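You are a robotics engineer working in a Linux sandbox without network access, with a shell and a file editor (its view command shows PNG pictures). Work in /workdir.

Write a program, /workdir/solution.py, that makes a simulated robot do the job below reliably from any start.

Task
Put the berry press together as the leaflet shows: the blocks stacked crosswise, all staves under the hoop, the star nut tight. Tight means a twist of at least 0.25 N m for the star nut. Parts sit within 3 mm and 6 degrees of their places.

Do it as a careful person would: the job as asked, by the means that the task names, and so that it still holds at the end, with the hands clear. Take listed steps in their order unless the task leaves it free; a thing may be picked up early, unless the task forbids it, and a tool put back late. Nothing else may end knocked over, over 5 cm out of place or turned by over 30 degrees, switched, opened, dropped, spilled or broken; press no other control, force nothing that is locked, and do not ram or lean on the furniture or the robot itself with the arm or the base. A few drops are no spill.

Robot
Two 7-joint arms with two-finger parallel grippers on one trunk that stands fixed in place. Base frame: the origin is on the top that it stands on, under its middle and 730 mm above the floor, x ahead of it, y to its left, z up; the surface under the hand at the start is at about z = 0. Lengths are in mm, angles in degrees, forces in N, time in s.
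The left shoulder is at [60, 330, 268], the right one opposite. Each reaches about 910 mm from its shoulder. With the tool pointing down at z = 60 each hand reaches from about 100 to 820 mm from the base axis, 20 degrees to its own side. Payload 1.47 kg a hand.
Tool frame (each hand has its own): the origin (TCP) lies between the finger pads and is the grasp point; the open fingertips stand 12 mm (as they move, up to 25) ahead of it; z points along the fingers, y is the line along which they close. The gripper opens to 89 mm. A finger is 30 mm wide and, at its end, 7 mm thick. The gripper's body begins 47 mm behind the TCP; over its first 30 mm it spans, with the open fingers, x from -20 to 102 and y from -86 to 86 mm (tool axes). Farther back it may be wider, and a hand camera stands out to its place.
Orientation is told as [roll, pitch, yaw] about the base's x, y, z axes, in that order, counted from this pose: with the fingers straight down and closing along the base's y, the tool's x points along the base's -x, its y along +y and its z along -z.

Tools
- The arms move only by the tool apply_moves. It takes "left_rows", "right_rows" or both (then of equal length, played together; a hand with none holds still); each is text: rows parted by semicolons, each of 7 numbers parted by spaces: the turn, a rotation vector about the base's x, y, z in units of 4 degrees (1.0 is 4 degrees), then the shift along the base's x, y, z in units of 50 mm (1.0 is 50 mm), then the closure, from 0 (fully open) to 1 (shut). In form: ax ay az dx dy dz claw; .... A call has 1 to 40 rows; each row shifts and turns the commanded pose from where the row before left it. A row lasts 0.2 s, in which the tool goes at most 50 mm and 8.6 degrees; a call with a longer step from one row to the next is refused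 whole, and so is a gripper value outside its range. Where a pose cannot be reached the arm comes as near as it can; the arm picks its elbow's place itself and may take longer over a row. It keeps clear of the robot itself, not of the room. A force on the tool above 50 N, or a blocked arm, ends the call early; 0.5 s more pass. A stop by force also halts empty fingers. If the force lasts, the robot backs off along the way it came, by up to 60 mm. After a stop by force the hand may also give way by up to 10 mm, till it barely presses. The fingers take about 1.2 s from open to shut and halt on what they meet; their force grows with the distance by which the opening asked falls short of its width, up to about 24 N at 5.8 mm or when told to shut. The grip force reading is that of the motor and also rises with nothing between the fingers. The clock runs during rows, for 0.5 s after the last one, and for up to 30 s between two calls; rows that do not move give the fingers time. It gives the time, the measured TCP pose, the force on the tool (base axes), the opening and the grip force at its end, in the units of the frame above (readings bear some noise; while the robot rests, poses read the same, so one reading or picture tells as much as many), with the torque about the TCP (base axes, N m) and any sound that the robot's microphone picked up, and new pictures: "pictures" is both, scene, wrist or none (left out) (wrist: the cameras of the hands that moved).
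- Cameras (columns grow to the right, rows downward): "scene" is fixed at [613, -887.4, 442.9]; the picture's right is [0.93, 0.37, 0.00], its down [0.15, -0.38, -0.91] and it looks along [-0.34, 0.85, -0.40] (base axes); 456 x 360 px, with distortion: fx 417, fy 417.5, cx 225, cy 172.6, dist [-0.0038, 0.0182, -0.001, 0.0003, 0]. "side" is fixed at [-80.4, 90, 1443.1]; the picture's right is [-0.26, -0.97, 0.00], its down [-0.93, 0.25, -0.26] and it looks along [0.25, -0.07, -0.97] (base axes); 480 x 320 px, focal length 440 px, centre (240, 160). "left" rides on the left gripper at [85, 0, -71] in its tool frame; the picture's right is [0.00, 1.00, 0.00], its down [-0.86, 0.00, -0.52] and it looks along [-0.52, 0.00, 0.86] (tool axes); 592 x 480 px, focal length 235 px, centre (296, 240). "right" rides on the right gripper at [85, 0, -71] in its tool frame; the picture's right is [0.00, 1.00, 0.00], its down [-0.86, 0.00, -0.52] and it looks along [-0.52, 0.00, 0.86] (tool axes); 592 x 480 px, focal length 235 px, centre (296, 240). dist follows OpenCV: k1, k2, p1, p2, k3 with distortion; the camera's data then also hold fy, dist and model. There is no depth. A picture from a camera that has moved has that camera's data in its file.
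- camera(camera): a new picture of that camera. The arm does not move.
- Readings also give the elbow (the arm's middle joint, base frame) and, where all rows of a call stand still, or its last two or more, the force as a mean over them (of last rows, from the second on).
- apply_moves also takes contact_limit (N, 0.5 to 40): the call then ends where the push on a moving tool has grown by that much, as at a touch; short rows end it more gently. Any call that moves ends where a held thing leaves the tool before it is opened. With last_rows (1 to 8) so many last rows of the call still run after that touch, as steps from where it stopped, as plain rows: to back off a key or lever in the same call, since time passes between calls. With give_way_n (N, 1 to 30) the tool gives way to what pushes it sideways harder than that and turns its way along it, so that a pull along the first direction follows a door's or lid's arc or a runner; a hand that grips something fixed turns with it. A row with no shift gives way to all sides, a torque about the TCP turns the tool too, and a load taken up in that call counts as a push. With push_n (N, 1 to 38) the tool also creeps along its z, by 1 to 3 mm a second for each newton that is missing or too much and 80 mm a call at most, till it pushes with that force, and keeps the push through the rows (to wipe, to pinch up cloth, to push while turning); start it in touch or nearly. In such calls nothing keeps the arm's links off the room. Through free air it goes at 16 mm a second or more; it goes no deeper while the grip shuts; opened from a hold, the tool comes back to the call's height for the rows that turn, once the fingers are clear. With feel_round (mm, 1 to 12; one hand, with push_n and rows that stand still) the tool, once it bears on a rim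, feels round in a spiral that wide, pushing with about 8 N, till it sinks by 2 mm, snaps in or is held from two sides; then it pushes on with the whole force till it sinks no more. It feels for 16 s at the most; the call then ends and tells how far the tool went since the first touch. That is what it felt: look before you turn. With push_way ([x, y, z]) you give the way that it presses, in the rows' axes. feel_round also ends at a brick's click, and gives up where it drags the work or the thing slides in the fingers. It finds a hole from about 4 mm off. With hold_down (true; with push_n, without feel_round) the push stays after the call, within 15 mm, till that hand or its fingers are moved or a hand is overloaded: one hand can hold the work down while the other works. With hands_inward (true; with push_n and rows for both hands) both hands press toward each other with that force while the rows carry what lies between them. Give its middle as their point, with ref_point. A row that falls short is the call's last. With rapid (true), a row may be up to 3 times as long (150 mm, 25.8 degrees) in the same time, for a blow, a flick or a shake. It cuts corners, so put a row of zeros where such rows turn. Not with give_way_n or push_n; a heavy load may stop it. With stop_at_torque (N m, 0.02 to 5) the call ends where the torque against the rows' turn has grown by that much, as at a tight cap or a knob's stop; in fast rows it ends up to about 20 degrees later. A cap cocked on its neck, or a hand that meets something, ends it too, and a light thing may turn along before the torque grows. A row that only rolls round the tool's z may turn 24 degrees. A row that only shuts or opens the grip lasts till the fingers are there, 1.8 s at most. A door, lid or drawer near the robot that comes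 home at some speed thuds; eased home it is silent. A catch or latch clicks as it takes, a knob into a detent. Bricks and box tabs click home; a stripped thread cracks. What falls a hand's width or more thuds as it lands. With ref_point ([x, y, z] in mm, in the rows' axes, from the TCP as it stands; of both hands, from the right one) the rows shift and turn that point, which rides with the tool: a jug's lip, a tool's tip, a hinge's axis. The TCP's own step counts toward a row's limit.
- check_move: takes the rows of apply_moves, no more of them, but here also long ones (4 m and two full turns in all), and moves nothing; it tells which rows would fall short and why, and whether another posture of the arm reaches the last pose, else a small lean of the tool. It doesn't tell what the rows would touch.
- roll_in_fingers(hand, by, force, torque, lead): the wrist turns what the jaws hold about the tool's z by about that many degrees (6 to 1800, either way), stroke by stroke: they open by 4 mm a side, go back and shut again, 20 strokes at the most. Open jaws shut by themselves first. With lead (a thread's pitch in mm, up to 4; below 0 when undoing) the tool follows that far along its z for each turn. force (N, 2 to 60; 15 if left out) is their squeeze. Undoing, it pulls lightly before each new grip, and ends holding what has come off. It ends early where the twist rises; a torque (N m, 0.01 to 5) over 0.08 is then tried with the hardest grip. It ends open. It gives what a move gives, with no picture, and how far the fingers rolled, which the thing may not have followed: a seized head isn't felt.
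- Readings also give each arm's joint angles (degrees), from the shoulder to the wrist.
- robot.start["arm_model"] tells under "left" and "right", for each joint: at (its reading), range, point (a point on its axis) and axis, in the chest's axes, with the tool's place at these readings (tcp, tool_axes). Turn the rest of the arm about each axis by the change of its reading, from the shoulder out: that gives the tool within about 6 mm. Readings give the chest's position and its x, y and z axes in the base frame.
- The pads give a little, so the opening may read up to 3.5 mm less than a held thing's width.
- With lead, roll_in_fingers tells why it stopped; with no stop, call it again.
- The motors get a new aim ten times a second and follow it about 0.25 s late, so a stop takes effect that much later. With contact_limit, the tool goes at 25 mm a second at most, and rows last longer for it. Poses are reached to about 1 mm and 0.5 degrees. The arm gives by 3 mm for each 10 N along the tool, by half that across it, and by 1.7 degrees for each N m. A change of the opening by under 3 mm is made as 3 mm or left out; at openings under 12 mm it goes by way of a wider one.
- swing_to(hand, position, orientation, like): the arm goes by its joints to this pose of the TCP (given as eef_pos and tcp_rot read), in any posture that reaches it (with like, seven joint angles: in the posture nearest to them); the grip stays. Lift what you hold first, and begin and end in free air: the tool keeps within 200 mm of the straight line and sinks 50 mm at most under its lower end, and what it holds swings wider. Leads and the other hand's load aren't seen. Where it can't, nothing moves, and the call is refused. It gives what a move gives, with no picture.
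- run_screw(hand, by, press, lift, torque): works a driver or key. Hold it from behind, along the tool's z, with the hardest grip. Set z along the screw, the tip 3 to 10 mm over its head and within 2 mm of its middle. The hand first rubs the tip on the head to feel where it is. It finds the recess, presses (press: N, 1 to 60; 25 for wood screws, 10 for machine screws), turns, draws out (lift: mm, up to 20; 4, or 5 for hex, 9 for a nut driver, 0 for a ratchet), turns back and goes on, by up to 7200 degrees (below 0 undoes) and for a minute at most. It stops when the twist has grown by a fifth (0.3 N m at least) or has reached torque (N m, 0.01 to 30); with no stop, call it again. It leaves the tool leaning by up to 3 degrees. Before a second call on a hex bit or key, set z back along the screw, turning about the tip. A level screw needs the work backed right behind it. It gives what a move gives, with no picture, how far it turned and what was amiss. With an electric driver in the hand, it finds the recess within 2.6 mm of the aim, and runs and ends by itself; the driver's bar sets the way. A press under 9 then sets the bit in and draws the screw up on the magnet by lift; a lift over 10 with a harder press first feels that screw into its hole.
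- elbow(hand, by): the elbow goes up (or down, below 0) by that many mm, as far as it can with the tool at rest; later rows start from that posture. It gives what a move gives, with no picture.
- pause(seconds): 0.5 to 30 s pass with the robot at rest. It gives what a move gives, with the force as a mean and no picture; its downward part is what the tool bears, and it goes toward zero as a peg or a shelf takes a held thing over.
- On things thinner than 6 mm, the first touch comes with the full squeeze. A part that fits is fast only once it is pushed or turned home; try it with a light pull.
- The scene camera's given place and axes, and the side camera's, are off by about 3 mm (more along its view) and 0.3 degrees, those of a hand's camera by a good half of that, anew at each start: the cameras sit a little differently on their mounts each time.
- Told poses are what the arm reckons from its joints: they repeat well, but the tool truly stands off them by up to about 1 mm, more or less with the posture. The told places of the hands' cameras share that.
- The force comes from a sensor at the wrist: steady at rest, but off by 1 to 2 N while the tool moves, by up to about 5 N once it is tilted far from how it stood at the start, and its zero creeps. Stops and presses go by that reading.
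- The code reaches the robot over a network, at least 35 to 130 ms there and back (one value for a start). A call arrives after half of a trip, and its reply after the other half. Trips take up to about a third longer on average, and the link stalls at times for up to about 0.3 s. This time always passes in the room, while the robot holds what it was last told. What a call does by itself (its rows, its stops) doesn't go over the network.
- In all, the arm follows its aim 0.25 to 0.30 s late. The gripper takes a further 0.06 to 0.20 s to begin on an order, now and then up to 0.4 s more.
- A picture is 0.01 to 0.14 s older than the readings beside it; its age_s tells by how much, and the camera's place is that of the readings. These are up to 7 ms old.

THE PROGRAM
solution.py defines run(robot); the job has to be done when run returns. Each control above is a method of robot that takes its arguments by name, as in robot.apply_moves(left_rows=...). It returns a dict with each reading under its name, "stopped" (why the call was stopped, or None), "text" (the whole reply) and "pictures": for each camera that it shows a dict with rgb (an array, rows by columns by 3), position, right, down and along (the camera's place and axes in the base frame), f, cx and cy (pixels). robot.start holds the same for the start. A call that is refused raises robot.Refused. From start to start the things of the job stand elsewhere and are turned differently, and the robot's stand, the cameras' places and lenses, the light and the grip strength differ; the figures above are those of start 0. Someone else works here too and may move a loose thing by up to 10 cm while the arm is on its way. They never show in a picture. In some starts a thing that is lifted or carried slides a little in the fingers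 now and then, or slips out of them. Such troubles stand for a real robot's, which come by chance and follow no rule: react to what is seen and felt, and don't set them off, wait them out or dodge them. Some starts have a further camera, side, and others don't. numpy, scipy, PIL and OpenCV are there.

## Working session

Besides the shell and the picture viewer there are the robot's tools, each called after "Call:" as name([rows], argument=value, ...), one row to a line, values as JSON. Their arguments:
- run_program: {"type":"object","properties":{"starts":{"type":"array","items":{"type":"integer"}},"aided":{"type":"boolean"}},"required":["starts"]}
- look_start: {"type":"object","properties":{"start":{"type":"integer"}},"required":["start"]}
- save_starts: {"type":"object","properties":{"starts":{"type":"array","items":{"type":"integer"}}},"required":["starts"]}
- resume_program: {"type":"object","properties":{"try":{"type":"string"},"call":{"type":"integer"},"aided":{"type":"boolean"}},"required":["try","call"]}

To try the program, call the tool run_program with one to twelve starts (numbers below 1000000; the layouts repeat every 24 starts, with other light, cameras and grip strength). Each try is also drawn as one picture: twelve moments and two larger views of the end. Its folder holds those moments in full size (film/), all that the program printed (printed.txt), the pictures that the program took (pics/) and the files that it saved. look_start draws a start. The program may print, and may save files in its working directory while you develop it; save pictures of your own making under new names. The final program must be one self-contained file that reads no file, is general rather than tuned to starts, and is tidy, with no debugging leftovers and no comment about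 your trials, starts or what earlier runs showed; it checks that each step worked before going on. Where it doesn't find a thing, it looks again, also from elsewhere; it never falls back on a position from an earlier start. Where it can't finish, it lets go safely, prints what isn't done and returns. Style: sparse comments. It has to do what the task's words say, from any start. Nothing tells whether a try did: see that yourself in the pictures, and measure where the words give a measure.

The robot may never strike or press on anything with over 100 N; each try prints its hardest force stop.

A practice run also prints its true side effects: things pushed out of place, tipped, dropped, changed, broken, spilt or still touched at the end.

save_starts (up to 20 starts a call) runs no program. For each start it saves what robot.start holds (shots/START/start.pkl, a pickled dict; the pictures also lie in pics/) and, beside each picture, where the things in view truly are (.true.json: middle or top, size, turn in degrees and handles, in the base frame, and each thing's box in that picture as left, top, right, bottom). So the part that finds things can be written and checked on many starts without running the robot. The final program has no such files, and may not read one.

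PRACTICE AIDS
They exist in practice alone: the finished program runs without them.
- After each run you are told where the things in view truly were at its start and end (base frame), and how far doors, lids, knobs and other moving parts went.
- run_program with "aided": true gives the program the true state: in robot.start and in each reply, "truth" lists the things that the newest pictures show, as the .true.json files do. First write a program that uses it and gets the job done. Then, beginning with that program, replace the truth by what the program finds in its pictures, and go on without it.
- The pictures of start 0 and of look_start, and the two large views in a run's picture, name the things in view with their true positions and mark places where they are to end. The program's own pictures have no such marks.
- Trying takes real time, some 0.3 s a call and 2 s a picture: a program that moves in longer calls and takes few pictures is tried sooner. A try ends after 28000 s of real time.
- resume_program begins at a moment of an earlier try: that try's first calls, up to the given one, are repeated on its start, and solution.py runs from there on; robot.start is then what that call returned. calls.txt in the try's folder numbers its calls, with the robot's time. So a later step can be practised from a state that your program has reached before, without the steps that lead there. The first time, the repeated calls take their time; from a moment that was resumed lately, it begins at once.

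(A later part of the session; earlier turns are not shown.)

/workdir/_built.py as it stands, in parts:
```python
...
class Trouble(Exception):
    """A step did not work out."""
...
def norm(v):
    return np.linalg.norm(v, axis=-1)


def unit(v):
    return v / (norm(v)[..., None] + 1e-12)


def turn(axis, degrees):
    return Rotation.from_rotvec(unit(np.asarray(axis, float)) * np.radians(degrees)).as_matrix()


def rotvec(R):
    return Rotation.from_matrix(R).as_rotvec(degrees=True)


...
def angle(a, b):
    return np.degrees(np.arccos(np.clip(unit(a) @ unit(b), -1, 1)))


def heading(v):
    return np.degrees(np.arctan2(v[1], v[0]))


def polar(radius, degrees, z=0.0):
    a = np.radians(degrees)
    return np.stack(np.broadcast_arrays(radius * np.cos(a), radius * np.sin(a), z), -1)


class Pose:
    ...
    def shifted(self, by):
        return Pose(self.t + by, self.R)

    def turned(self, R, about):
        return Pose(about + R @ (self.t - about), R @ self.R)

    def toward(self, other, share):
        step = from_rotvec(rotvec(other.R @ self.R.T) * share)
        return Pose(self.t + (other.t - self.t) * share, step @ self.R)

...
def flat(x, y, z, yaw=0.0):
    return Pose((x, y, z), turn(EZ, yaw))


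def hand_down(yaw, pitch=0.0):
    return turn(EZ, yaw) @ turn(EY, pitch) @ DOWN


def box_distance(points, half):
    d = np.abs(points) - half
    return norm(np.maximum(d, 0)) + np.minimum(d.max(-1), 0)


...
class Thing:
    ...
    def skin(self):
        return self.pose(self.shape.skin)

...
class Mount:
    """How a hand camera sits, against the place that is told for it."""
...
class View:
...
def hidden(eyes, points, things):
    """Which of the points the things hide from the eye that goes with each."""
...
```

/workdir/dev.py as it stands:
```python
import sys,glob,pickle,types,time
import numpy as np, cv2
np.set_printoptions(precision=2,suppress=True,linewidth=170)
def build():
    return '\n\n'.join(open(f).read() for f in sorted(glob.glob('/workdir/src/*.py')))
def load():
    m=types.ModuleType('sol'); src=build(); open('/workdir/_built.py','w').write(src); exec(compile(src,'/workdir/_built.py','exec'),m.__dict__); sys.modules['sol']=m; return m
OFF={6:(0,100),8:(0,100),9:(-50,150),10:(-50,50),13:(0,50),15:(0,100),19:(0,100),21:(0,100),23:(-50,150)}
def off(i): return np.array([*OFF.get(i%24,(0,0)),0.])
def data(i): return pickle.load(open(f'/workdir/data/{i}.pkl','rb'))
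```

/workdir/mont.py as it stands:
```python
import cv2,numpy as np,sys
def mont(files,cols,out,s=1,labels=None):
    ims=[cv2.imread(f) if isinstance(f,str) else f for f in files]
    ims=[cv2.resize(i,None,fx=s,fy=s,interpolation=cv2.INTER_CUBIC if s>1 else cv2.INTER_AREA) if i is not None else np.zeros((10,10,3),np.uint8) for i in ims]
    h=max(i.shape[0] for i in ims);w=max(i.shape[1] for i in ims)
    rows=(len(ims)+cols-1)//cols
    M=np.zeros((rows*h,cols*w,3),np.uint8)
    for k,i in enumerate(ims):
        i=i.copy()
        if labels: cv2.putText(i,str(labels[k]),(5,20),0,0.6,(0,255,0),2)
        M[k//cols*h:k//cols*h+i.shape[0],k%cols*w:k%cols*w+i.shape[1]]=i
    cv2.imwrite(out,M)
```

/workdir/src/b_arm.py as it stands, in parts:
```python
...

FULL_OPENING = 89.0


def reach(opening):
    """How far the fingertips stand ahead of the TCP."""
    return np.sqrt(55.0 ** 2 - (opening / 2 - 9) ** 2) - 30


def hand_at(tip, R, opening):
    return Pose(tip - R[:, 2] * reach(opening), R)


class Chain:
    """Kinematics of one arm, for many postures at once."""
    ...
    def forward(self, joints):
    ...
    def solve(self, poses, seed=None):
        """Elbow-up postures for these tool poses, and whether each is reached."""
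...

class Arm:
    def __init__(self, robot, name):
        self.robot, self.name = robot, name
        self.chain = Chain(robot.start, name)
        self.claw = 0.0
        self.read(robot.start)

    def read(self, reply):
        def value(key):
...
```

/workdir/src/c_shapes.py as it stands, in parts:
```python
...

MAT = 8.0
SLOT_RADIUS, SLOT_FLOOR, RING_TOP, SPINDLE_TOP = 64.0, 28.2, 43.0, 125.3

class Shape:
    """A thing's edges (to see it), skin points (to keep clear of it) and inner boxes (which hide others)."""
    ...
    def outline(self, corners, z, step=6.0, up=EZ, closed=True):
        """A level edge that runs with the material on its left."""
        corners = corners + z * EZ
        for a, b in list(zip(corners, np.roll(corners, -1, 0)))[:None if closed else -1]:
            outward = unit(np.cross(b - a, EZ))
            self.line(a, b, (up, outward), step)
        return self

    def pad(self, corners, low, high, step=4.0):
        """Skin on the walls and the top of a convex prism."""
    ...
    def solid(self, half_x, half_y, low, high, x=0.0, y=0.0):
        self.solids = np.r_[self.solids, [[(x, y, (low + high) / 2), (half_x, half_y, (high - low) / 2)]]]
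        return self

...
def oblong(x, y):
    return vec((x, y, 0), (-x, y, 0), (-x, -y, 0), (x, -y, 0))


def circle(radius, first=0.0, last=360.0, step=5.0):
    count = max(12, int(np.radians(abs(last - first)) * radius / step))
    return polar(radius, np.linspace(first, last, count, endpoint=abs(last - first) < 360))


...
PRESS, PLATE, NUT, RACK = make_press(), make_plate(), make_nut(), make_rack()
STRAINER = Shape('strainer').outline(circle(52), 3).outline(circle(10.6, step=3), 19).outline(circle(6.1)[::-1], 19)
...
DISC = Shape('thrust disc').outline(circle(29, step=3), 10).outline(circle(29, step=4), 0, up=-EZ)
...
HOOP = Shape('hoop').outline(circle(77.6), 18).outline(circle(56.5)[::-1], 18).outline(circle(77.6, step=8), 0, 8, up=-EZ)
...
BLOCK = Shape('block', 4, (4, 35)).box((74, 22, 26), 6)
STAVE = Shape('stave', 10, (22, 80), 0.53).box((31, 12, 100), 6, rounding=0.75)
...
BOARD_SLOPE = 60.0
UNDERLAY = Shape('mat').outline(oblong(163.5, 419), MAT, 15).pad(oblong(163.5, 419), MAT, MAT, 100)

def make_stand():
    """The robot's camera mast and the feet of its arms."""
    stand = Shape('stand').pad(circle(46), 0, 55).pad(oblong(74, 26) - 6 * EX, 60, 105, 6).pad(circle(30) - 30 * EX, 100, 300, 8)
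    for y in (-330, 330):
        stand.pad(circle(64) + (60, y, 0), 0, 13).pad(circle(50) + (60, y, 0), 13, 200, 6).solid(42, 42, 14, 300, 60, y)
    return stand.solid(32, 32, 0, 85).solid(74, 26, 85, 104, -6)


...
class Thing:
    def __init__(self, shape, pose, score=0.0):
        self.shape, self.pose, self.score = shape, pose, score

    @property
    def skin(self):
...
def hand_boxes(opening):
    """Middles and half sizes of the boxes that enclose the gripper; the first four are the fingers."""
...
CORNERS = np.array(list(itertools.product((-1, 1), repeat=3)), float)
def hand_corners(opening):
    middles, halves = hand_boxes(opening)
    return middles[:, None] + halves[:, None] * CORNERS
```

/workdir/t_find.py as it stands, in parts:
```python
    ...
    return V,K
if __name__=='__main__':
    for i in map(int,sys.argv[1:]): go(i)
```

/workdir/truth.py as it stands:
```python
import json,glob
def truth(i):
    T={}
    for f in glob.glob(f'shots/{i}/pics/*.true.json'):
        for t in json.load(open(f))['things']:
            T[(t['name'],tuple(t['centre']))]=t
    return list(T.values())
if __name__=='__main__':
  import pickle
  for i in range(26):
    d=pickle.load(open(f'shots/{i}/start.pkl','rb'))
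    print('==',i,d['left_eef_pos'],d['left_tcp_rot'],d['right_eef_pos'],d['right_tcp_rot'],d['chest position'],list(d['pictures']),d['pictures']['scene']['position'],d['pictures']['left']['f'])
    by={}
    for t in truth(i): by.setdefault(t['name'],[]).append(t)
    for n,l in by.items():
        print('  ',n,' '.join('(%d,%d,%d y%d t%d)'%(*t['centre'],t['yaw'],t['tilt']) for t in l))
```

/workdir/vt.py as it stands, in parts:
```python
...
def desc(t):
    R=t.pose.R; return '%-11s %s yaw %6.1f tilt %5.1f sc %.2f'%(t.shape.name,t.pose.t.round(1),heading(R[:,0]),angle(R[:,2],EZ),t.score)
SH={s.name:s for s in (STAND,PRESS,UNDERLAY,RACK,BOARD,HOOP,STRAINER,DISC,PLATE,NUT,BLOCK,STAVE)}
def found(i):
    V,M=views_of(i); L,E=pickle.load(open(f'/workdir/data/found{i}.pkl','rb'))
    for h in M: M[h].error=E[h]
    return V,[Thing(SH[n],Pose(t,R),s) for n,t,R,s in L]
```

```bash
cd /workdir && python - <<'E'
s=open('src/b_arm.py').read()
s=s[:s.index("class Arm:")]+'''def links(points):
    """Middles of the balls that fill an arm, from the shoulder out."""
    joints = points[:, [1, 2, 3, 5, 6]]
    return np.concatenate([np.linspace(joints[:, k], joints[:, k + 1], n, axis=1) for k, n in enumerate((8, 2, 9, 3))], 1)


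class Arm:
    def __init__(self, robot, name):
        self.robot, self.name = robot, name
        self.side = 1 if name == 'left' else -1
        self.chain, self.mount = Chain(robot.start, name), Mount()
        self.claw, self.load, self.hold = 0.0, None, None
        self.home = Pose((270, 470 * self.side, 350), hand_down(30 * self.side))
        self.home_joints = self.chain.solve([self.home])[0][0]
        balls = links(self.chain.forward(self.home_joints[None])[2])[0]
        self.home_skin = np.r_[(balls[:, None] + LINK_RADIUS * unit(np.r_[CORNERS, np.eye(3), -np.eye(3)])).reshape(-1, 3),
                               self.home(hand_corners(FULL_OPENING).reshape(-1, 3))]
        self.read(robot.start)
        self.aim = self.pose

    def read(self, reply):
        def value(key):
            return np.array(reply[f'{self.name}_{key}'], float)

        self.pose = Pose(value('eef_pos'), Rotation.from_euler('xyz', value('tcp_rot'), degrees=True).as_matrix() @ DOWN)
        self.joints, self.opening = value('joint angles'), float(value('opening'))
        self.force, self.stopped = value('wrist_force'), reply.get('stopped')
        if self.load:
            self.load.pose = self.pose @ self.hold
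        return reply

    def rows(self, poses):
        steps = [np.r_[rotvec(b.R @ a.R.T) / 4, (b.t - a.t) / 50, self.claw] for a, b in zip(poses, poses[1:])]
        return {f'{self.name}_rows': ';'.join(' '.join(f'{v:.5f}' for v in step) for step in steps)}

    def move(self, *path, pace=30.0, rest=0, **options):
        """Goes straight through these poses, at so many mm a row; true if nothing stopped the arm."""
        poses = [self.aim]
        for goal, step in zip(path, np.broadcast_to(pace, len(path))):
            start = poses[-1]
            distance, degrees = start.gap(goal)
            count = int(max(1, np.ceil(distance / step), np.ceil(degrees / min(8, 1 + step / 4))))
            poses += [start.toward(goal, (k + 1) / count) for k in range(count)]
        poses += poses[-1:] * rest
        for first in range(0, len(poses) - 1, 40):
            part = poses[first:first + 41]
            self.read(self.robot.apply_moves(**self.rows(part), **options))
            self.aim = self.pose if 'push_n' in options else part[-1]
            if self.stopped:
                passed = [a.toward(b, share) for a, b in zip(part, part[1:]) for share in np.linspace(0, 1, 11)]
                self.aim = min(passed, key=lambda pose: sum(pose.gap(self.pose)))
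                return False
        return True

    def shift(self, by, **options):
        return self.move(self.aim.shifted(by), **options)

    def go(self, *path, **options):
        """A move through free air that has to arrive."""
        if not self.move(*path, **options) or max(self.pose.gap(path[-1])) > 3:
            raise Trouble(f'the {self.name} hand did not get through')

    def corrected(self, pose):
        """The aim that brings the measured pose there."""
        return Pose(self.aim.t + pose.t - self.pose.t, pose.R @ self.pose.R.T @ self.aim.R)

    def reaches(self, *path):
        return 'every row is in reach' in self.robot.check_move(**self.rows([self.aim, *path]))['text']

    def grip(self, opening):
        self.claw = float(np.clip(1 - opening / FULL_OPENING, 0, 1))
        self.move(rest=1)

    def swing(self, pose, joints):
        angles = Rotation.from_matrix(pose.R @ DOWN).as_euler('xyz', degrees=True)
        try:
            self.read(self.robot.swing_to(hand=self.name, position=pose.t.tolist(), orientation=angles.tolist(), like=joints.tolist()))
        except self.robot.Refused:
            return False
        self.aim = pose
        if self.stopped or max(self.pose.gap(pose)) > 4:
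            self.aim = self.pose
            raise Trouble(f'the {self.name} arm was stopped on its way')
        return True

    def look(self):
        picture = self.read(self.robot.camera(camera=self.name))['pictures'][self.name]
        return View(picture, self.mount, self.pose, self.opening)
'''
s=s.replace("FULL_OPENING = 89.0\n","FULL_OPENING = 89.0\nLINK_RADIUS = 55.0\n")
open('src/b_arm.py','w').write(s)
s=open('src/c_shapes.py').read()
s=s.replace("UNDERLAY = Shape('mat').outline(oblong(163.5, 419), MAT, 15).pad(oblong(163.5, 419), MAT, MAT, 100)","""UNDERLAY = Shape('mat').outline(oblong(*MAT_HALF), MAT, 15)
UNDERLAY.skin = Shape('rim').outline(oblong(*MAT_HALF), MAT, 4).points""")
s=s.replace("MAT = 8.0\n","MAT, MAT_HALF = 8.0, vec(163.5, 419)\n")
s=s.replace(".pad(circle(50) + (60, y, 0), 13, 200, 6).solid(",".pad(circle(50) + (60, y, 0), 13, 150, 6)\n        stand.pad(circle(60) + (60, y, 0), 150, 330, 8).solid(")
s=s.replace("""        self.shape, self.pose, self.score = shape, pose, score
""","""        self.shape, self.pose, self.score = shape, pose, score
        self.seat, self.moves = None, 0
""")
open('src/c_shapes.py','w').write(s)
E
cat > src/f_plan.py <<'E'
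# ---------------------------------------------------------------- grasps

class Grasp:
    """The hand's pose in a thing's frame. A final grasp may also set the thing into the press."""

    def __init__(self, pose, width, cost=0.0, final=True):
        self.pose, self.width, self.cost, self.final = pose, width, cost, final


def pinches(anchor, closing, down, tilts, depth, width, cost=0.0, final=True):
    """Grasps with the fingertips so deep past the anchor, leaning by each tilt, with the hand either way round."""
    for tilt, side in itertools.product(tilts, (1, -1)):
        approach = turn(closing, tilt) @ down
        R = np.c_[np.cross(side * closing, approach), side * closing, approach]
        yield Grasp(hand_at(vec(*anchor) + depth * approach, R, width), width, cost, final)


def both_ways(*tilts):
    return sorted({sign * tilt for tilt in tilts for sign in (1, -1)})


def stave_grasps():
    yield from pinches((0, 0, 39), EY, -EZ, [0], 11, 12)
    yield from pinches((0, 0, 39), EY, -EZ, both_ways(12, 24), 11, 12, 2)
    for z, cost in ((28, 0), (12, 1), (40, 3)):
        yield from pinches((0, 0, z), EY, -EZ, both_ways(30, 45, 60, 90), 4, 12, 2 + cost, False)
        for tilt in both_ways(15, 30, 45, 60, 90):
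            above = (13.5 * np.cos(np.radians(tilt)) - 3.5) * np.sign(tilt)
            yield from pinches((above, 0, z), EY, -EZ, [], 0, 31)
            yield from pinches((0, -above, z), EX, -EZ, [tilt], 0, 31, 2 + cost, False)


def block_grasps():
    for depth, cost in ((3, 0), (-2, 1.5)):
        yield from pinches((0, 0, 0), EX, -EZ, both_ways(0, 15, 30, 45, 60), depth, 74, cost)
        for x in both_ways(0, 12, 24):
            yield from pinches((x, 0, 0), EY, -EZ, both_ways(0, 15, 30, 45), depth, 22, cost + abs(x) / 12)
    for x, side in itertools.product(both_ways(0, 20), (1, -1)):
        yield from pinches((x, 0, 0), EZ, side * EY, both_ways(0, 20, 40), -1, 26, 2, False)


def plate_grasps():
    for side in (1, -1):
        yield from pinches((28 * side, 25, 10), EY, -EZ, [0], 0, 48.3)
        yield from pinches((28 * side, 25, 11), EY, -EZ, [12 * side], 0, 48.3, 3)
    yield from pinches((0, 25.5, 8), EY, -EZ, both_ways(0, 20, 40), 0, 50, 1, False)


def disc_grasps():
    yield from pinches((0, 0, 2.5), EY, -EZ, [0], 0, 58)
    for side in (1, -1):
        yield from pinches((-6 * side, 0, 7), EY, -EZ, [20 * side], 0, 58, 3)


def nut_grasps():
    yield from pinches((0, 0, 32), EY, -EZ, [0], 0, 44)
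    for closing, width in ((EY, 44), (EX, 49.5)):
        yield from pinches((0, 0, 38), closing, -EZ, both_ways(30, 45, 60, 90), 9, width, 2, False)


def spins(step):
    return [Pose(R=turn(EZ, yaw)) for yaw in range(0, 360, step)]


def flips(height):
    return [Pose(), Pose(height * EZ, turn(EY, 180))]


GRASPS = {STRAINER: [g for side in (1, -1) for g in pinches((-2.6 * side, 0, 12), EY, -EZ, [30 * side], 0, 21)],
          PLATE: list(plate_grasps()), BLOCK: list(block_grasps()), DISC: list(disc_grasps()), STAVE: list(stave_grasps()),
          HOOP: list(pinches((0, 66, 2), EY, -EZ, [0], 0, 23)), NUT: list(nut_grasps())}
ROUND = (STRAINER, DISC, HOOP, NUT)
SPINS = {STRAINER: spins(15), PLATE: spins(360), BLOCK: spins(180), DISC: spins(15), STAVE: spins(180), HOOP: spins(15), NUT: spins(60)}
FLIPS = {PLATE: flips(16), BLOCK: flips(0), DISC: flips(10), STAVE: flips(0)}


def twins(thing):
    """All the poses in which the thing looks as it does."""
    return [thing.pose @ flip @ spin for flip in FLIPS.get(thing.shape, [Pose()]) for spin in SPINS[thing.shape]]


def misfit(thing, seat):
    """How far the thing is from a seat, in mm and in degrees."""
    pose = min(twins(thing), key=lambda twin: twin.gap(seat)[1])
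    distance = norm(pose(thing.shape.middle) - seat(thing.shape.middle))
    return distance, angle(pose.R[:, 2], seat.R[:, 2]) if thing.shape in ROUND else pose.gap(seat)[1]


# ---------------------------------------------------------------- planning

NEAR, CRUISE, ROOMY, STEEPEST = 50.0, 185.0, 12.0, 63.0


def backed_off(hand, by=NEAR):
    """The hand drawn back as steeply as the thing between its fingers allows."""
    return hand.shifted(by * unit(EZ - hand.R[:, 1] * hand.R[2, 1]))


def raised(hand, carried=np.empty((0, 3))):
    """The hand lifted until it, and the points that it carries, pass over everything on the mat."""
    lowest = hand(np.r_[hand_corners(20).reshape(-1, 3), carried])[:, 2].min()
    return hand.shifted(EZ * max(0, CRUISE - lowest))


def hand_gap(points, hand, opening, offsets=np.zeros((1, 3))):
    """The least distance between the points and the hand, when that is shifted by each of the offsets."""
    middles, halves = hand_boxes(opening)
    points = points[norm(points[:, :2] - hand(vec(20, 0, -70))[:2]) < 170]
    local = hand.local(points - offsets[:, None]).reshape(-1, 3)
    low, high = (middles - halves).min(0) - 30, (middles + halves).max(0) + 30
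    local = local[((local > low) & (local < high)).all(1)].astype(np.float32)
    gaps = [30.0]
    for middle, half in zip(middles.astype(np.float32), halves.astype(np.float32)):
        near = local[np.abs(local[:, 2] - middle[2]) < half[2] + min(gaps)]
        gaps.append(box_distance(near - middle, half).min(initial=30))
    return min(gaps)


def crowding(gap):
    return 25 * max(0, 1 - gap / ROOMY) ** 2


class Way:
    """A way down to a hand pose that has been checked for room."""

    def __init__(self, pose, grasp, cost):
        self.pose, self.grasp, self.cost = pose, grasp, cost
        self.hand = pose @ grasp.pose
        self.opening = self.top = self.joints = None


class Move:
    def __init__(self, arm, thing, pick, put):
        self.arm, self.thing, self.pick, self.put = arm, thing, pick, put
        self.cost = pick.cost + pick.grasp.cost + put.cost


class Space:
    """What one arm has to keep clear of."""

    def __init__(self, arm, other, things, mat):
        self.arm, self.mat = arm, mat
        self.points = np.concatenate([thing.skin for thing in things] + [other.home_skin])
        self.tall = cKDTree(self.points[self.points[:, 2] > 100])

    def ground_gap(self, hand, width):
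        tip = reach(width)
        ends = [(x, y * (width / 2 + 3), tip - z) for x, z in ((-15, 4), (-12, 0), (0, 0), (12, 0), (15, 4)) for y in (-1, 1)]
        points = hand(np.r_[ends, hand_corners(width)[2:].reshape(-1, 3)])
        return (points[:, 2] - ground(self.mat, points)).min()

    def gap(self, hand, width, opening):
        """The room round the open hand on its way down, and round the fingers as they close."""
        near = backed_off(hand)
        rise = np.arange(0, raised(near).t[2] - near.t[2] + 25, 25)
        offsets = np.r_[np.linspace(0, near.t - hand.t, 4, endpoint=False), near.t - hand.t + np.outer(rise, EZ)]
        return min(hand_gap(self.points, hand, opening, offsets), hand_gap(self.points, hand, width))

    def link_gap(self, joints):
        return self.tall.query(links(self.arm.chain.forward(joints)[2])[:, -8:])[0].min(1) - LINK_RADIUS

    def ways(self, poses, grasp, shape):
        """Those ways to these poses of a thing in which the hand points down enough and the arm reaches, the best first."""
        ways = []
        for pose in poses:
            R = pose.R @ grasp.pose.R
            tilt = angle(R[:, 2], -EZ)
            if tilt < STEEPEST and abs(R[2, 1]) < 0.45:
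                way = Way(pose, grasp, tilt / 15 + (tilt / 50) ** 4 + 3 * max(0, -R[2, 0]) + 10 * abs(R[2, 1]))
                if self.ground_gap(way.hand, grasp.width) > 1.2:
                    way.top = raised(backed_off(way.hand), grasp.pose.local(shape.skin))
                    ways.append(way)
        return ways

    def within_reach(self, ways):
        if not ways:
            return []
        high, high_ok = self.arm.chain.solve([way.top for way in ways])
        low, low_ok = self.arm.chain.solve([way.hand for way in ways], high)
        gaps = self.link_gap(low)
        for way, joints, strain, gap in zip(ways, high, np.maximum(strains(high), strains(low)), gaps):
            way.joints = joints
            way.cost += strain + crowding(gap)
        ok = high_ok & low_ok & (gaps > 0) & (np.abs(high - low).max(1) < 70) & (low[:, 3] < 171)
        return sorted(itertools.compress(ways, ok), key=lambda way: way.cost)

    def clear(self, way, widenings, margin):
        """Chooses how far to open the fingers and adds the cost of that; false if there is no room."""
        best = np.inf
        for extra, cost in widenings:
            if cost < best:
                opening = min(FULL_OPENING, way.grasp.width + extra)
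                gap = self.gap(way.hand, way.grasp.width, opening)
                if gap >= margin and cost + crowding(gap) < best:
                    best, way.opening = cost + crowding(gap), opening
        way.cost += best
        return np.isfinite(best)


def strains(joints):
    """A cost for postures near a joint's end, at full stretch or with the wrist straight."""
    q = np.abs(joints)
    excess = np.c_[(q[:, 6] - 120) / 25, (q[:, 4] - 100) / 30, (q[:, 3] - 158) / 5, (60 - q[:, 3]) / 12, (30 - joints[:, 5]) / 10]
    return np.sum(np.maximum(excess, 0) ** 2, 1) + q[:, 6] / 180 + q[:, 0] / 90


def ground(mat, points):
    return MAT * (np.abs(mat.pose.local(points)[..., :2]) < MAT_HALF).all(-1)


PICK_WIDENINGS = ((22, 0), (15, 1), (9, 5))
PUT_WIDENINGS = ((12, 0), (7, 1))


def best_put(space, shape, grasp, goals, margin, limit=np.inf):
    best = None
    for way in space.within_reach(space.ways(goals, grasp, shape)):
        if way.cost > (best.cost - 1 if best else limit):
            break
        if space.clear(way, PUT_WIDENINGS, margin) and way.cost < (best.cost if best else limit):
            best = way
    return best


def best_move(space, thing, goals, grasps, margin, put_margin, shunned, limit=np.inf):
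    """The cheapest way for this arm to take the thing to one of the goals, if there is one under the limit."""
    poses, best, puts = twins(thing), None, {}
    grasps = [g for g in grasps if any((goal.R @ g.pose.R)[2, 2] < -np.cos(np.radians(STEEPEST)) for goal in goals)]
    picks = [way for grasp in grasps for way in space.ways(poses, grasp, thing.shape)
             if not any(arm is space.arm and max(hand.gap(way.hand)) < 8 for arm, hand in shunned)]
    for pick in sorted(space.within_reach(picks), key=lambda way: way.cost + way.grasp.cost):
        grasp = pick.grasp
        if pick.cost + grasp.cost + min((put.cost for put in puts.values() if put), default=0) > limit:
            break
        if puts.get(grasp, True) and space.clear(pick, PICK_WIDENINGS, margin) and pick.cost + grasp.cost < limit:
            if grasp not in puts:
                puts[grasp] = best_put(space, thing.shape, grasp, goals, put_margin)
            if puts[grasp] and pick.cost + grasp.cost + puts[grasp].cost < limit:
                best = Move(space.arm, thing, pick, puts[grasp])
                limit = best.cost - 0.5
    return best
E
sed -i '/yield from pinches((above, 0, z), EY, -EZ, \[\], 0, 31)/d' src/f_plan.py
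python - <<'E'
from vt import *
for sh in (STRAINER,PLATE,DISC):
    for g in GRASPS[sh]: print(sh.name,g.pose(vec(0,0,reach(g.width))),g.pose.R[:,2],g.pose.R[:,0])
for g in GRASPS[STAVE]:
    if g.width==31 and abs(g.pose(vec(0,0,reach(31)))[2]-28)<.1 and g.pose.R[0,1]>0: print(g.pose(vec(0,0,reach(g.width))),g.pose.R[:,2])
print(hand_down(0,30))
E
```

```text
strainer [-2.6  0.  12. ] [-0.5   0.   -0.87] [-0.87  0.    0.5 ]
strainer [-2.6  0.  12. ] [-0.5   0.   -0.87] [ 0.87  0.   -0.5 ]
strainer [ 2.6  0.  12. ] [ 0.5   0.   -0.87] [-0.87  0.   -0.5 ]
strainer [ 2.6  0.  12. ] [ 0.5   0.   -0.87] [ 0.87 -0.    0.5 ]
half plate [28. 25. 10.] [ 0.  0. -1.] [-1.  0.  0.]
half plate [28. 25. 10.] [ 0.  0. -1.] [ 1. -0.  0.]
half plate [28. 25. 11.] [-0.21  0.   -0.98] [-0.98  0.    0.21]
half plate [28. 25. 11.] [-0.21  0.   -0.98] [ 0.98  0.   -0.21]
half plate [-28.  25.  10.] [ 0.  0. -1.] [-1.  0.  0.]
half plate [-28.  25.  10.] [ 0.  0. -1.] [ 1. -0.  0.]
half plate [-28.  25.  11.] [ 0.21  0.   -0.98] [-0.98  0.   -0.21]
half plate [-28.  25.  11.] [ 0.21  0.   -0.98] [ 0.98 -0.    0.21]
half plate [ 0.  25.5  8. ] [ 0.64  0.   -0.77] [-0.77  0.   -0.64]
half plate [ 0.  25.5  8. ] [ 0.64  0.   -0.77] [ 0.77 -0.    0.64]
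half plate [ 0.  25.5  8. ] [ 0.34  0.   -0.94] [-0.94  0.   -0.34]
half plate [ 0.  25.5  8. ] [ 0.34  0.   -0.94] [ 0.94 -0.    0.34]
half plate [ 0.  25.5  8. ] [ 0.  0. -1.] [-1.  0.  0.]
half plate [ 0.  25.5  8. ] [ 0.  0. -1.] [ 1. -0.  0.]
half plate [ 0.  25.5  8. ] [-0.34  0.   -0.94] [-0.94  0.    0.34]
half plate [ 0.  25.5  8. ] [-0.34  0.   -0.94] [ 0.94  0.   -0.34]
half plate [ 0.  25.5  8. ] [-0.64  0.   -0.77] [-0.77  0.    0.64]
half plate [ 0.  25.5  8. ] [-0.64  0.   -0.77] [ 0.77  0.   -0.64]
thrust disc [0.  0.  2.5] [ 0.  0. -1.] [-1.  0.  0.]
thrust disc [0.  0.  2.5] [ 0.  0. -1.] [ 1. -0.  0.]
thrust disc [-6.  0.  7.] [-0.34  0.   -0.94] [-0.94  0.    0.34]
thrust disc [-6.  0.  7.] [-0.34  0.   -0.94] [ 0.94  0.   -0.34]
thrust disc [6. 0. 7.] [ 0.34  0.   -0.94] [-0.94  0.   -0.34]
thrust disc [6. 0. 7.] [ 0.34  0.   -0.94] [ 0.94 -0.    0.34]
[ 0.  -3.5 28. ] [ 0. -1. -0.]
[ 0.    3.25 28.  ] [ 0.   -0.87 -0.5 ]
[ 0.    6.05 28.  ] [ 0.   -0.71 -0.71]
[ 0.    8.19 28.  ] [ 0.   -0.5  -0.87]
[ 0.    9.54 28.  ] [ 0.   -0.26 -0.97]
[ 0.   -9.54 28.  ] [ 0.    0.26 -0.97]
[ 0.   -8.19 28.  ] [ 0.    0.5  -0.87]
[ 0.   -6.05 28.  ] [ 0.    0.71 -0.71]
[ 0.   -3.25 28.  ] [ 0.    0.87 -0.5 ]
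[ 0.   3.5 28. ] [ 0.  1. -0.]
[[-0.87  0.   -0.5 ]
 [ 0.    1.    0.  ]
 [ 0.5   0.   -0.87]]
```

```bash
cd /workdir && python - <<'E'
s=open('src/f_plan.py').read()
a=s.index("def pinches"); b=s.index("def spins")
s=s[:a]+'''def pinches(anchor, closing, tilts, depth, width, cost=0.0, final=True, down=-EZ):
    """Grasps with the fingertips so deep past the anchor, leaning by each tilt."""
    for tilt in tilts:
        approach = turn(closing, tilt) @ down
        R = np.c_[np.cross(closing, approach), closing, approach]
        yield Grasp(hand_at(vec(*anchor) + depth * approach, R, width), width, cost, final)


def both_ways(*values):
    return sorted({sign * value for value in values for sign in (1, -1)})


def stave_grasps():
    yield from pinches((0, 0, 39), EY, [0], 11, 12)
    yield from pinches((0, 0, 39), EY, both_ways(12, 24), 11, 12, 2)
    for z, cost in ((28, 2), (12, 3), (40, 5)):
        yield from pinches((0, 0, z), EY, both_ways(30, 45, 60, 90), 4, 12, cost, False)
        yield from pinches((0, 0, z), EX, both_ways(0, 15, 30, 45), 4, 31, cost, False)
        for tilt in both_ways(30, 45, 60, 90):
            above = (13.5 * np.cos(np.radians(tilt)) - 3.5) * np.sign(tilt)
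            yield from pinches((0, -above, z), EX, [tilt], 0, 31, cost + 1, False)


def block_grasps():
    for depth, cost in ((3, 0), (-2, 1.5)):
        yield from pinches((0, 0, 0), EX, both_ways(0, 15, 30, 45, 60), depth, 74, cost)
        for x in both_ways(0, 12, 24):
            yield from pinches((x, 0, 0), EY, both_ways(0, 15, 30, 45), depth, 22, cost + abs(x) / 12)
    for x, side in itertools.product(both_ways(0, 20), (1, -1)):
        yield from pinches((x, 0, 0), EZ, both_ways(0, 20, 40), -1, 26, 2, False, side * EY)


def plate_grasps():
    for side, closing in itertools.product((1, -1), (EY, -EY)):
        yield from pinches((28 * side, 25, 10), closing, [0], 0, 48.3)
        yield from pinches((28 * side, 25, 11), closing, [12 * side * closing[1]], 0, 48.3, 3)
        yield from pinches((0, 25.5, 10), closing, [20 * side], 0, 50, 1, False)


def nut_grasps():
    yield from pinches((0, 0, 32), EY, [0], 0, 44)
    for closing, width in ((EY, 44), (EX, 49.5)):
        yield from pinches((0, 0, 38), closing, both_ways(20, 30, 45, 60, 90), 9, width, 2, False)


'''+s[b:]
a=s.index("GRASPS = {"); b=s.index("ROUND = ")
s=s[:a]+'''GRASPS = {STRAINER: [*pinches((-2.6, 0, 12), EY, [30], 0, 21), *pinches((2.6, 0, 12), EY, [-30], 0, 21, 3)],
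          DISC: [*pinches((0, 0, 2.5), EY, [0], 0, 58), *pinches((-6, 0, 7), EY, [20], 0, 58, 3), *pinches((6, 0, 7), EY, [-20], 0, 58, 3)],
          HOOP: [*pinches((0, 66, 2), EY, [0], 0, 23), *pinches((0, 66, 2), -EY, [0], 0, 23)],
          PLATE: [*plate_grasps()], BLOCK: [*block_grasps()], STAVE: [*stave_grasps()], NUT: [*nut_grasps()]}
'''+s[b:]
s+='''

class Planner:
    """Chooses the next thing to carry, and how."""

    def __init__(self, arms, scene):
        self.arms, self.scene = arms, scene
        self.shunned = []

    def space(self, arm, without=()):
        other, = (a for a in self.arms if a is not arm)
        return Space(arm, other, [thing for thing in self.scene.things if thing not in without], self.scene.mat)

    def spots(self, thing):
        """Free places on the mat, the roomiest and nearest first."""
        grid = self.scene.mat.pose(vec(*itertools.product(range(-120, 131, 10), range(-380, 381, 10), [MAT])))
        others = [t for t in self.scene.things if t is not thing and t.shape is not UNDERLAY]
        taken = np.concatenate([t.skin for t in others] + [[t.middle for t in others]])
        room = cKDTree(taken[:, :2]).query(grid[:, :2])[0] - np.abs(thing.shape.skin[:, :2]).max()
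        liking = np.minimum(room, 65) - norm(grid - thing.middle) / 40
        liking[(room < 10) | (norm(grid - thing.middle) < 60)] = -np.inf
        spots = []
        while len(spots) < 4 and np.isfinite(liking.max()):
            spots.append(grid[liking.argmax()])
            liking[norm(grid - spots[-1]) < 120] = -np.inf
        return spots

    @staticmethod
    def resting(shape, spot, R):
        lift = spot - R @ shape.middle
        lift[2] = spot[2] - (shape.skin @ R[2]).min()
        return [Pose(lift, R).turned(turn(EZ, yaw), spot) for yaw in range(0, 360, 30)]

    def cheapest(self, things, goals, grasps, margins, without=()):
        best = None
        for thing in things:
            if self.covering(thing, without):
                continue
            for arm in sorted(self.arms, key=lambda arm: -arm.side * thing.middle[1]):
                space = self.space(arm, [thing, *without])
                best = best_move(space, thing, goals, grasps, *margins, self.shunned, best.cost - 0.5 if best else np.inf) or best
            if best and best.cost < 7:
                break
        return best

    def covering(self, thing, without=()):
        """The loose things that lie over this one."""
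        points = thing.pose(thing.shape.core)
        return [other for other in self.scene.parts if other is not thing and other not in without
                and hidden(points + 300 * EZ, points, [other]).any()]

    def to_seat(self, things, goals, margin, without=()):
        grasps = [grasp for grasp in GRASPS[things[0].shape] if grasp.final]
        return self.cheapest(things, goals, grasps, (margin, 0.3), without)

    def aside(self, thing, margin, without=(), upright_only=False):
        """A move to a free place: upright if that can be done, else as the thing lies."""
        for R in [np.eye(3)] if upright_only else [np.eye(3), lying(thing.pose.R)]:
            for spot in self.spots(thing):
                move = self.cheapest([thing], self.resting(thing.shape, spot, R), GRASPS[thing.shape], (margin, 3), without)
                if move:
                    return move
        return None

    def blockers(self, move, margin):
        ways = (move.pick, move.put)
        return self.covering(move.thing) + [
            thing for thing in self.scene.parts if thing is not move.thing and not thing.seat
            and any(Space(move.arm, move.arm, [thing], self.scene.mat, False).gap(w.hand, w.grasp.width, w.opening) < margin + 3 for w in ways)]

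    def next_move(self, things, goals, margin):
        """A move to a seat, or else one that makes it possible; the second value tells which."""
        move = self.to_seat(things, goals, margin)
        if move and move.cost < 16:
            return move, True
        awry = [thing for thing in things if not upright(thing) and thing.moves < 4]
        for thing in sorted(awry, key=lambda thing: -thing.skin[:, 2].max()):
            turning = self.aside(thing, margin, upright_only=True)
            if turning and (not move or turning.cost < move.cost):
                return turning, False
        if move:
            return move, True
        for thing in things:
            clearing = self.make_room(thing, goals, margin) if thing.moves < 4 else None
            if clearing:
                return clearing, False
        return None, False

    def make_room(self, thing, goals, margin, depth=2):
        """A move that puts the thing aside, or one of those that stand in the way of that."""
        move = self.aside(thing, margin)
        if move or not depth:
            return move
        neighbours = sorted((t for t in self.scene.parts if t is not thing and not t.seat and t.moves < 4),
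                            key=lambda t: norm(t.middle - thing.middle))[:5]
        for without in [[t] for t in neighbours] + [neighbours + self.covering(thing)]:
            wanted = (goals and self.to_seat([thing], goals, margin, without)) or self.aside(thing, margin, without)
            for blocker in self.blockers(wanted, margin) if wanted else ():
                move = self.make_room(blocker, None, margin, depth - 1)
                if move:
                    return move
        return None


def lying(R):
    """The nearest turn in which one of the thing's axes is upright."""
    k = np.abs(R[2]).argmax()
    axis = R[:, k] * np.sign(R[2, k])
    return turn(np.cross(axis, EZ), angle(axis, EZ)) @ R


def upright(thing):
    return max(twin.R[2, 2] for twin in twins(thing)) > 0.9
'''
s=s.replace("""    def __init__(self, arm, other, things, mat):
        self.arm, self.mat = arm, mat
        self.points = np.concatenate([thing.skin for thing in things] + [other.home_skin])
        self.tall = cKDTree(self.points[self.points[:, 2] > 100])
""","""    def __init__(self, arm, points, mat):
        self.arm, self.points, self.mat = arm, points, mat

    @functools.cached_property
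    def tall(self):
        return cKDTree(self.points[self.points[:, 2] > 100])
""")
s=s.replace("""        return Space(arm, other, [thing for thing in self.scene.things if thing not in without], self.scene.mat)""","""        skins = [thing.skin for thing in self.scene.things if thing not in without]
        return Space(arm, np.concatenate(skins + [other.home_skin]), self.scene.mat)""")
s=s.replace("Space(move.arm, move.arm, [thing], self.scene.mat, False)","Space(move.arm, thing.skin, self.scene.mat)")
open('src/f_plan.py','w').write(s)
E
cat > src/g_scene.py <<'E'
# ---------------------------------------------------------------- the scene

class Stage:
    """One step of the leaflet. Seats are in the press's frame; hover and drop are heights over them."""

    def __init__(self, shape, seats, hover, drop=2.5):
        self.shape, self.seats, self.hover, self.drop = shape, seats, hover, drop


BLOCK_OFFSET = 21.0
STAGES = [Stage(STRAINER, [flat(0, 0, SLOT_FLOOR)], 104),
          Stage(PLATE, [flat(0, 0, 31.6, yaw) for yaw in (-90, 90)], 23, 9),
          Stage(BLOCK, [flat(0, y, 60.6) for y in both_ways(BLOCK_OFFSET)], 10),
          Stage(BLOCK, [flat(x, 0, 86.6, 90) for x in both_ways(BLOCK_OFFSET)], 10),
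          Stage(DISC, [flat(0, 0, 99.6)], 32),
          Stage(STAVE, [Pose(polar(SLOT_RADIUS, a, SLOT_FLOOR + 50), turn(EZ, a + 90)) for a in range(0, 360, 36)], 21),
          Stage(HOOP, [flat(0, 0, SLOT_FLOOR + 85)], 22),
          Stage(NUT, [flat(0, 0, 109.6)], 22)]
PARTS = (HOOP, STRAINER, DISC, PLATE, NUT, BLOCK, STAVE)


class Scene:
    def __init__(self):
        self.things = [Thing(STAND, Pose())]

    def all(self, shape):
        return [thing for thing in self.things if thing.shape is shape]

    @property
    def press(self):
        return self.all(PRESS)[0]

    @property
    def mat(self):
        return self.all(UNDERLAY)[0]

    @property
    def parts(self):
        return [thing for thing in self.things if thing.shape in PARTS]

    def open_seats(self, stage):
        return [seat for seat in stage.seats if not any(thing.seat is seat for thing in self.things)]

    def goals(self, stage):
        """The poses for the next thing of this stage, each with its seat."""
        return {self.press.pose @ seat @ spin: seat for seat in self.open_seats(stage) for spin in SPINS[stage.shape]}
E
cat > t_plan.py <<'E'
from vt import *
import sys,types
class FakeRobot:
    def __init__(s,i): s.start=pickle.load(open(f'shots/{i}/start.pkl','rb'))
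def go(i,verbose):
    L,E=pickle.load(open(f'/workdir/data/found{i}.pkl','rb')); K=[Thing(SH[n],Pose(t,R),s) for n,t,R,s in L]
    sc=Scene(); sc.things=K; r=FakeRobot(i); arms=[Arm(r,h) for h in HANDS]; P=Planner(arms,sc)
    p=sc.press; p.pose=flat(*p.pose.t[:2],8,heading(p.pose.R[:,0])); sc.mat.pose.t[2]=0
    for k in sc.parts:
        R=lying(k.pose.R)
        if norm(rotvec(R@k.pose.R.T))<3.5:
            k.pose=k.pose.turned(R@k.pose.R.T,k.middle); d=ground(sc.mat,k.middle)-k.skin[:,2].min()
            if abs(d)<4: k.pose=k.pose.shifted(EZ*d)
    t00=time.time(); txt=''
    for st in STAGES:
        while sc.open_seats(st):
            t0=time.time(); G=sc.goals(st); things=[t for t in sc.all(st.shape) if not t.seat]
            goals=[g.shifted(EZ*(st.drop-2.5)*1.15) for g in G]
            for margin in (3,1):
                m,final=P.next_move(things,goals,margin)
                if m: break
            if not m:
                txt+=' FAIL(%s %s)'%(st.shape.name,[t.middle.round() for t in things]); things[0].seat=list(G.values())[0]; things[0].pose=list(G)[0]; continue
            th=m.thing
            if verbose: print('%.1fs'%(time.time()-t0),desc(th),m.arm.name,'final' if final else 'aside %s'%m.put.pose.t.round(),'m',margin,'cost %.1f %.1f %.1f'%(m.pick.cost,m.pick.grasp.cost,m.put.cost),'w',m.pick.grasp.width,'op',m.pick.opening,m.put.opening,'tilt %d %d'%(angle(m.pick.hand.R[:,2],-EZ),angle(m.put.hand.R[:,2],-EZ)))
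            txt+=' %s%s%d%s'%(th.shape.name[:1] if th.shape is not NUT else 'N',m.arm.name[0].upper(),m.cost,'' if final else '*')+('!' if margin<3 else '')
            th.moves+=1
            if final: g=list(G)[goals.index(m.put.pose)]; th.pose=g; th.seat=G[g]
            else: th.pose=m.put.pose; th.seat=None
    print(i,'%.0fs'%(time.time()-t00),txt,flush=True)
if __name__=='__main__':
    for i in sys.argv[1:]: go(int(i),len(sys.argv)==2)
E
python t_plan.py 0
```

```text
1.3s strainer    [360.8 110.5   8. ] yaw   -0.0 tilt   0.0 sc 0.73 right aside [296. 126.   8.] m 3 cost 3.2 0.0 3.3 w 21 op 43 33 tilt 30 30
1.3s strainer    [296.3 126.2   8.2] yaw  -60.0 tilt   0.0 sc 0.73 right aside [246. 186.   8.] m 3 cost 3.3 0.0 3.4 w 21 op 43 33 tilt 30 30
1.2s strainer    [246.3 186.2   8.2] yaw  -30.0 tilt   0.0 sc 0.73 right aside [296. 126.   8.] m 3 cost 3.4 0.0 3.3 w 21 op 43 33 tilt 30 30
1.2s strainer    [296.3 126.2   8.2] yaw  -60.0 tilt   0.0 sc 0.73 right aside [246. 186.   8.] m 3 cost 3.3 0.0 3.4 w 21 op 43 33 tilt 30 30
0.3s half plate  [366.3 261.8   8. ] yaw  -89.4 tilt   0.0 sc 0.83 left final m 3 cost 0.7 0.0 14.9 w 48.3 op 70.3 60.3 tilt 0 0
0.1s half plate  [281.4 290.7   8. ] yaw  -14.5 tilt   0.0 sc 0.76 right final m 3 cost 3.9 0.0 20.6 w 48.3 op 70.3 60.3 tilt 0 0
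7.8s block       [155.2  72.4  16.7] yaw   17.0 tilt   7.1 sc 0.80 right final m 3 cost 4.5 1.5 2.7 w 74 op 89.0 86 tilt 18 15
2.4s block       [190.5 345.2  20.4] yaw  -74.4 tilt   0.0 sc 0.70 right final m 3 cost 2.7 2.0 12.8 w 22 op 44 29 tilt 0 0
2.1s block       [ 152.9 -274.    16.3] yaw  174.6 tilt   7.3 sc 0.78 left final m 3 cost 2.2 3.5 10.1 w 22 op 44 34 tilt 7 15
0.9s block       [ 158.7 -413.7   16.7] yaw   36.1 tilt   8.6 sc 0.71 right final m 3 cost 7.6 0.0 15.7 w 74 op 89.0 86 tilt 39 45
0.7s thrust disc [ 377.8 -260.     8. ] yaw    0.0 tilt   0.0 sc 0.91 right final m 3 cost 0.8 0.0 16.2 w 58 op 80 70 tilt 0 0
0.1s stave       [ 483.3 -152.    58. ] yaw  154.4 tilt 180.0 sc 0.76 right final m 3 cost 1.5 0.0 0.7 w 12 op 27 24 tilt 0 0
0.2s stave       [467.4  19.4  58. ] yaw -117.9 tilt 180.0 sc 0.74 left final m 3 cost 0.9 0.0 0.8 w 12 op 34 24 tilt 0 0
0.4s stave       [ 505.1 -102.    58. ] yaw   35.3 tilt   0.0 sc 0.73 right final m 3 cost 0.3 0.0 5.1 w 12 op 34 19 tilt 0 0
0.2s stave       [ 499.9 -353.1   58. ] yaw  -76.1 tilt 180.0 sc 0.70 right final m 3 cost 0.4 0.0 5.3 w 12 op 34 19 tilt 0 0
0.2s stave       [ 470.4 -450.5   58. ] yaw  -89.9 tilt 180.0 sc 0.71 right final m 3 cost 0.6 0.0 5.6 w 12 op 34 24 tilt 0 0
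0.1s stave       [538.9 249.5  50. ] yaw  -20.7 tilt 180.0 sc 0.71 left final m 3 cost 0.2 0.0 5.7 w 12 op 34 24 tilt 0 0
0.2s stave       [543.7 161.2  50. ] yaw   16.5 tilt   0.0 sc 0.67 left final m 3 cost 0.4 0.0 5.9 w 12 op 34 24 tilt 0 0
0.1s stave       [434.9 366.   50. ] yaw  121.6 tilt   0.0 sc 0.68 left final m 3 cost 0.4 0.0 5.9 w 12 op 34 24 tilt 0 0
0.2s stave       [554.2  81.5   9. ] yaw  -94.7 tilt  85.5 sc 0.72 left aside [366. 106.  58.] m 3 cost 7.0 4.0 6.1 w 31 op 53 43 tilt 40 45
0.1s stave       [366.3 106.2  58.1] yaw  -60.0 tilt   0.0 sc 0.72 left final m 3 cost 0.5 0.0 6.1 w 12 op 34 24 tilt 0 0
1.3s stave       [ 548.7 -264.9    6. ] yaw  153.3 tilt  90.0 sc 0.75 right aside [366. 106.  14.] m 3 cost 18.9 4.0 0.7 w 31 op 40 43 tilt 0 0
0.1s stave       [366.3 106.2  14.1] yaw  -26.7 tilt  90.0 sc 0.75 left aside [366. 166.  58.] m 3 cost 3.6 3.0 9.1 w 31 op 53 43 tilt 30 60
0.1s stave       [366.3 166.2  58.2] yaw  -60.0 tilt   0.0 sc 0.75 left final m 3 cost 0.5 0.0 6.2 w 12 op 34 24 tilt 0 0
0.4s hoop        [ 359.7 -391.9    8. ] yaw   -0.0 tilt   0.0 sc 0.91 right final m 3 cost 0.5 0.0 13.3 w 23 op 45 35 tilt 0 0
0.0s star nut    [ 282.2 -263.     8. ] yaw   -1.5 tilt   0.0 sc 0.46 left final m 3 cost 0.8 0.0 0.6 w 44 op 66 56 tilt 0 0
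0 25s  sR6* sR6* sR6* sR6* FAIL(strainer [array([246., 186.,  18.])]) hL15 hR24 bR8 bR17 bL15 bR23 tR16 sR2 sL1 sR5 sR5 sR6 sL5 sL6 sL6 sL17* sL6 sR23* sL15* sL6 hR13 NL1
```

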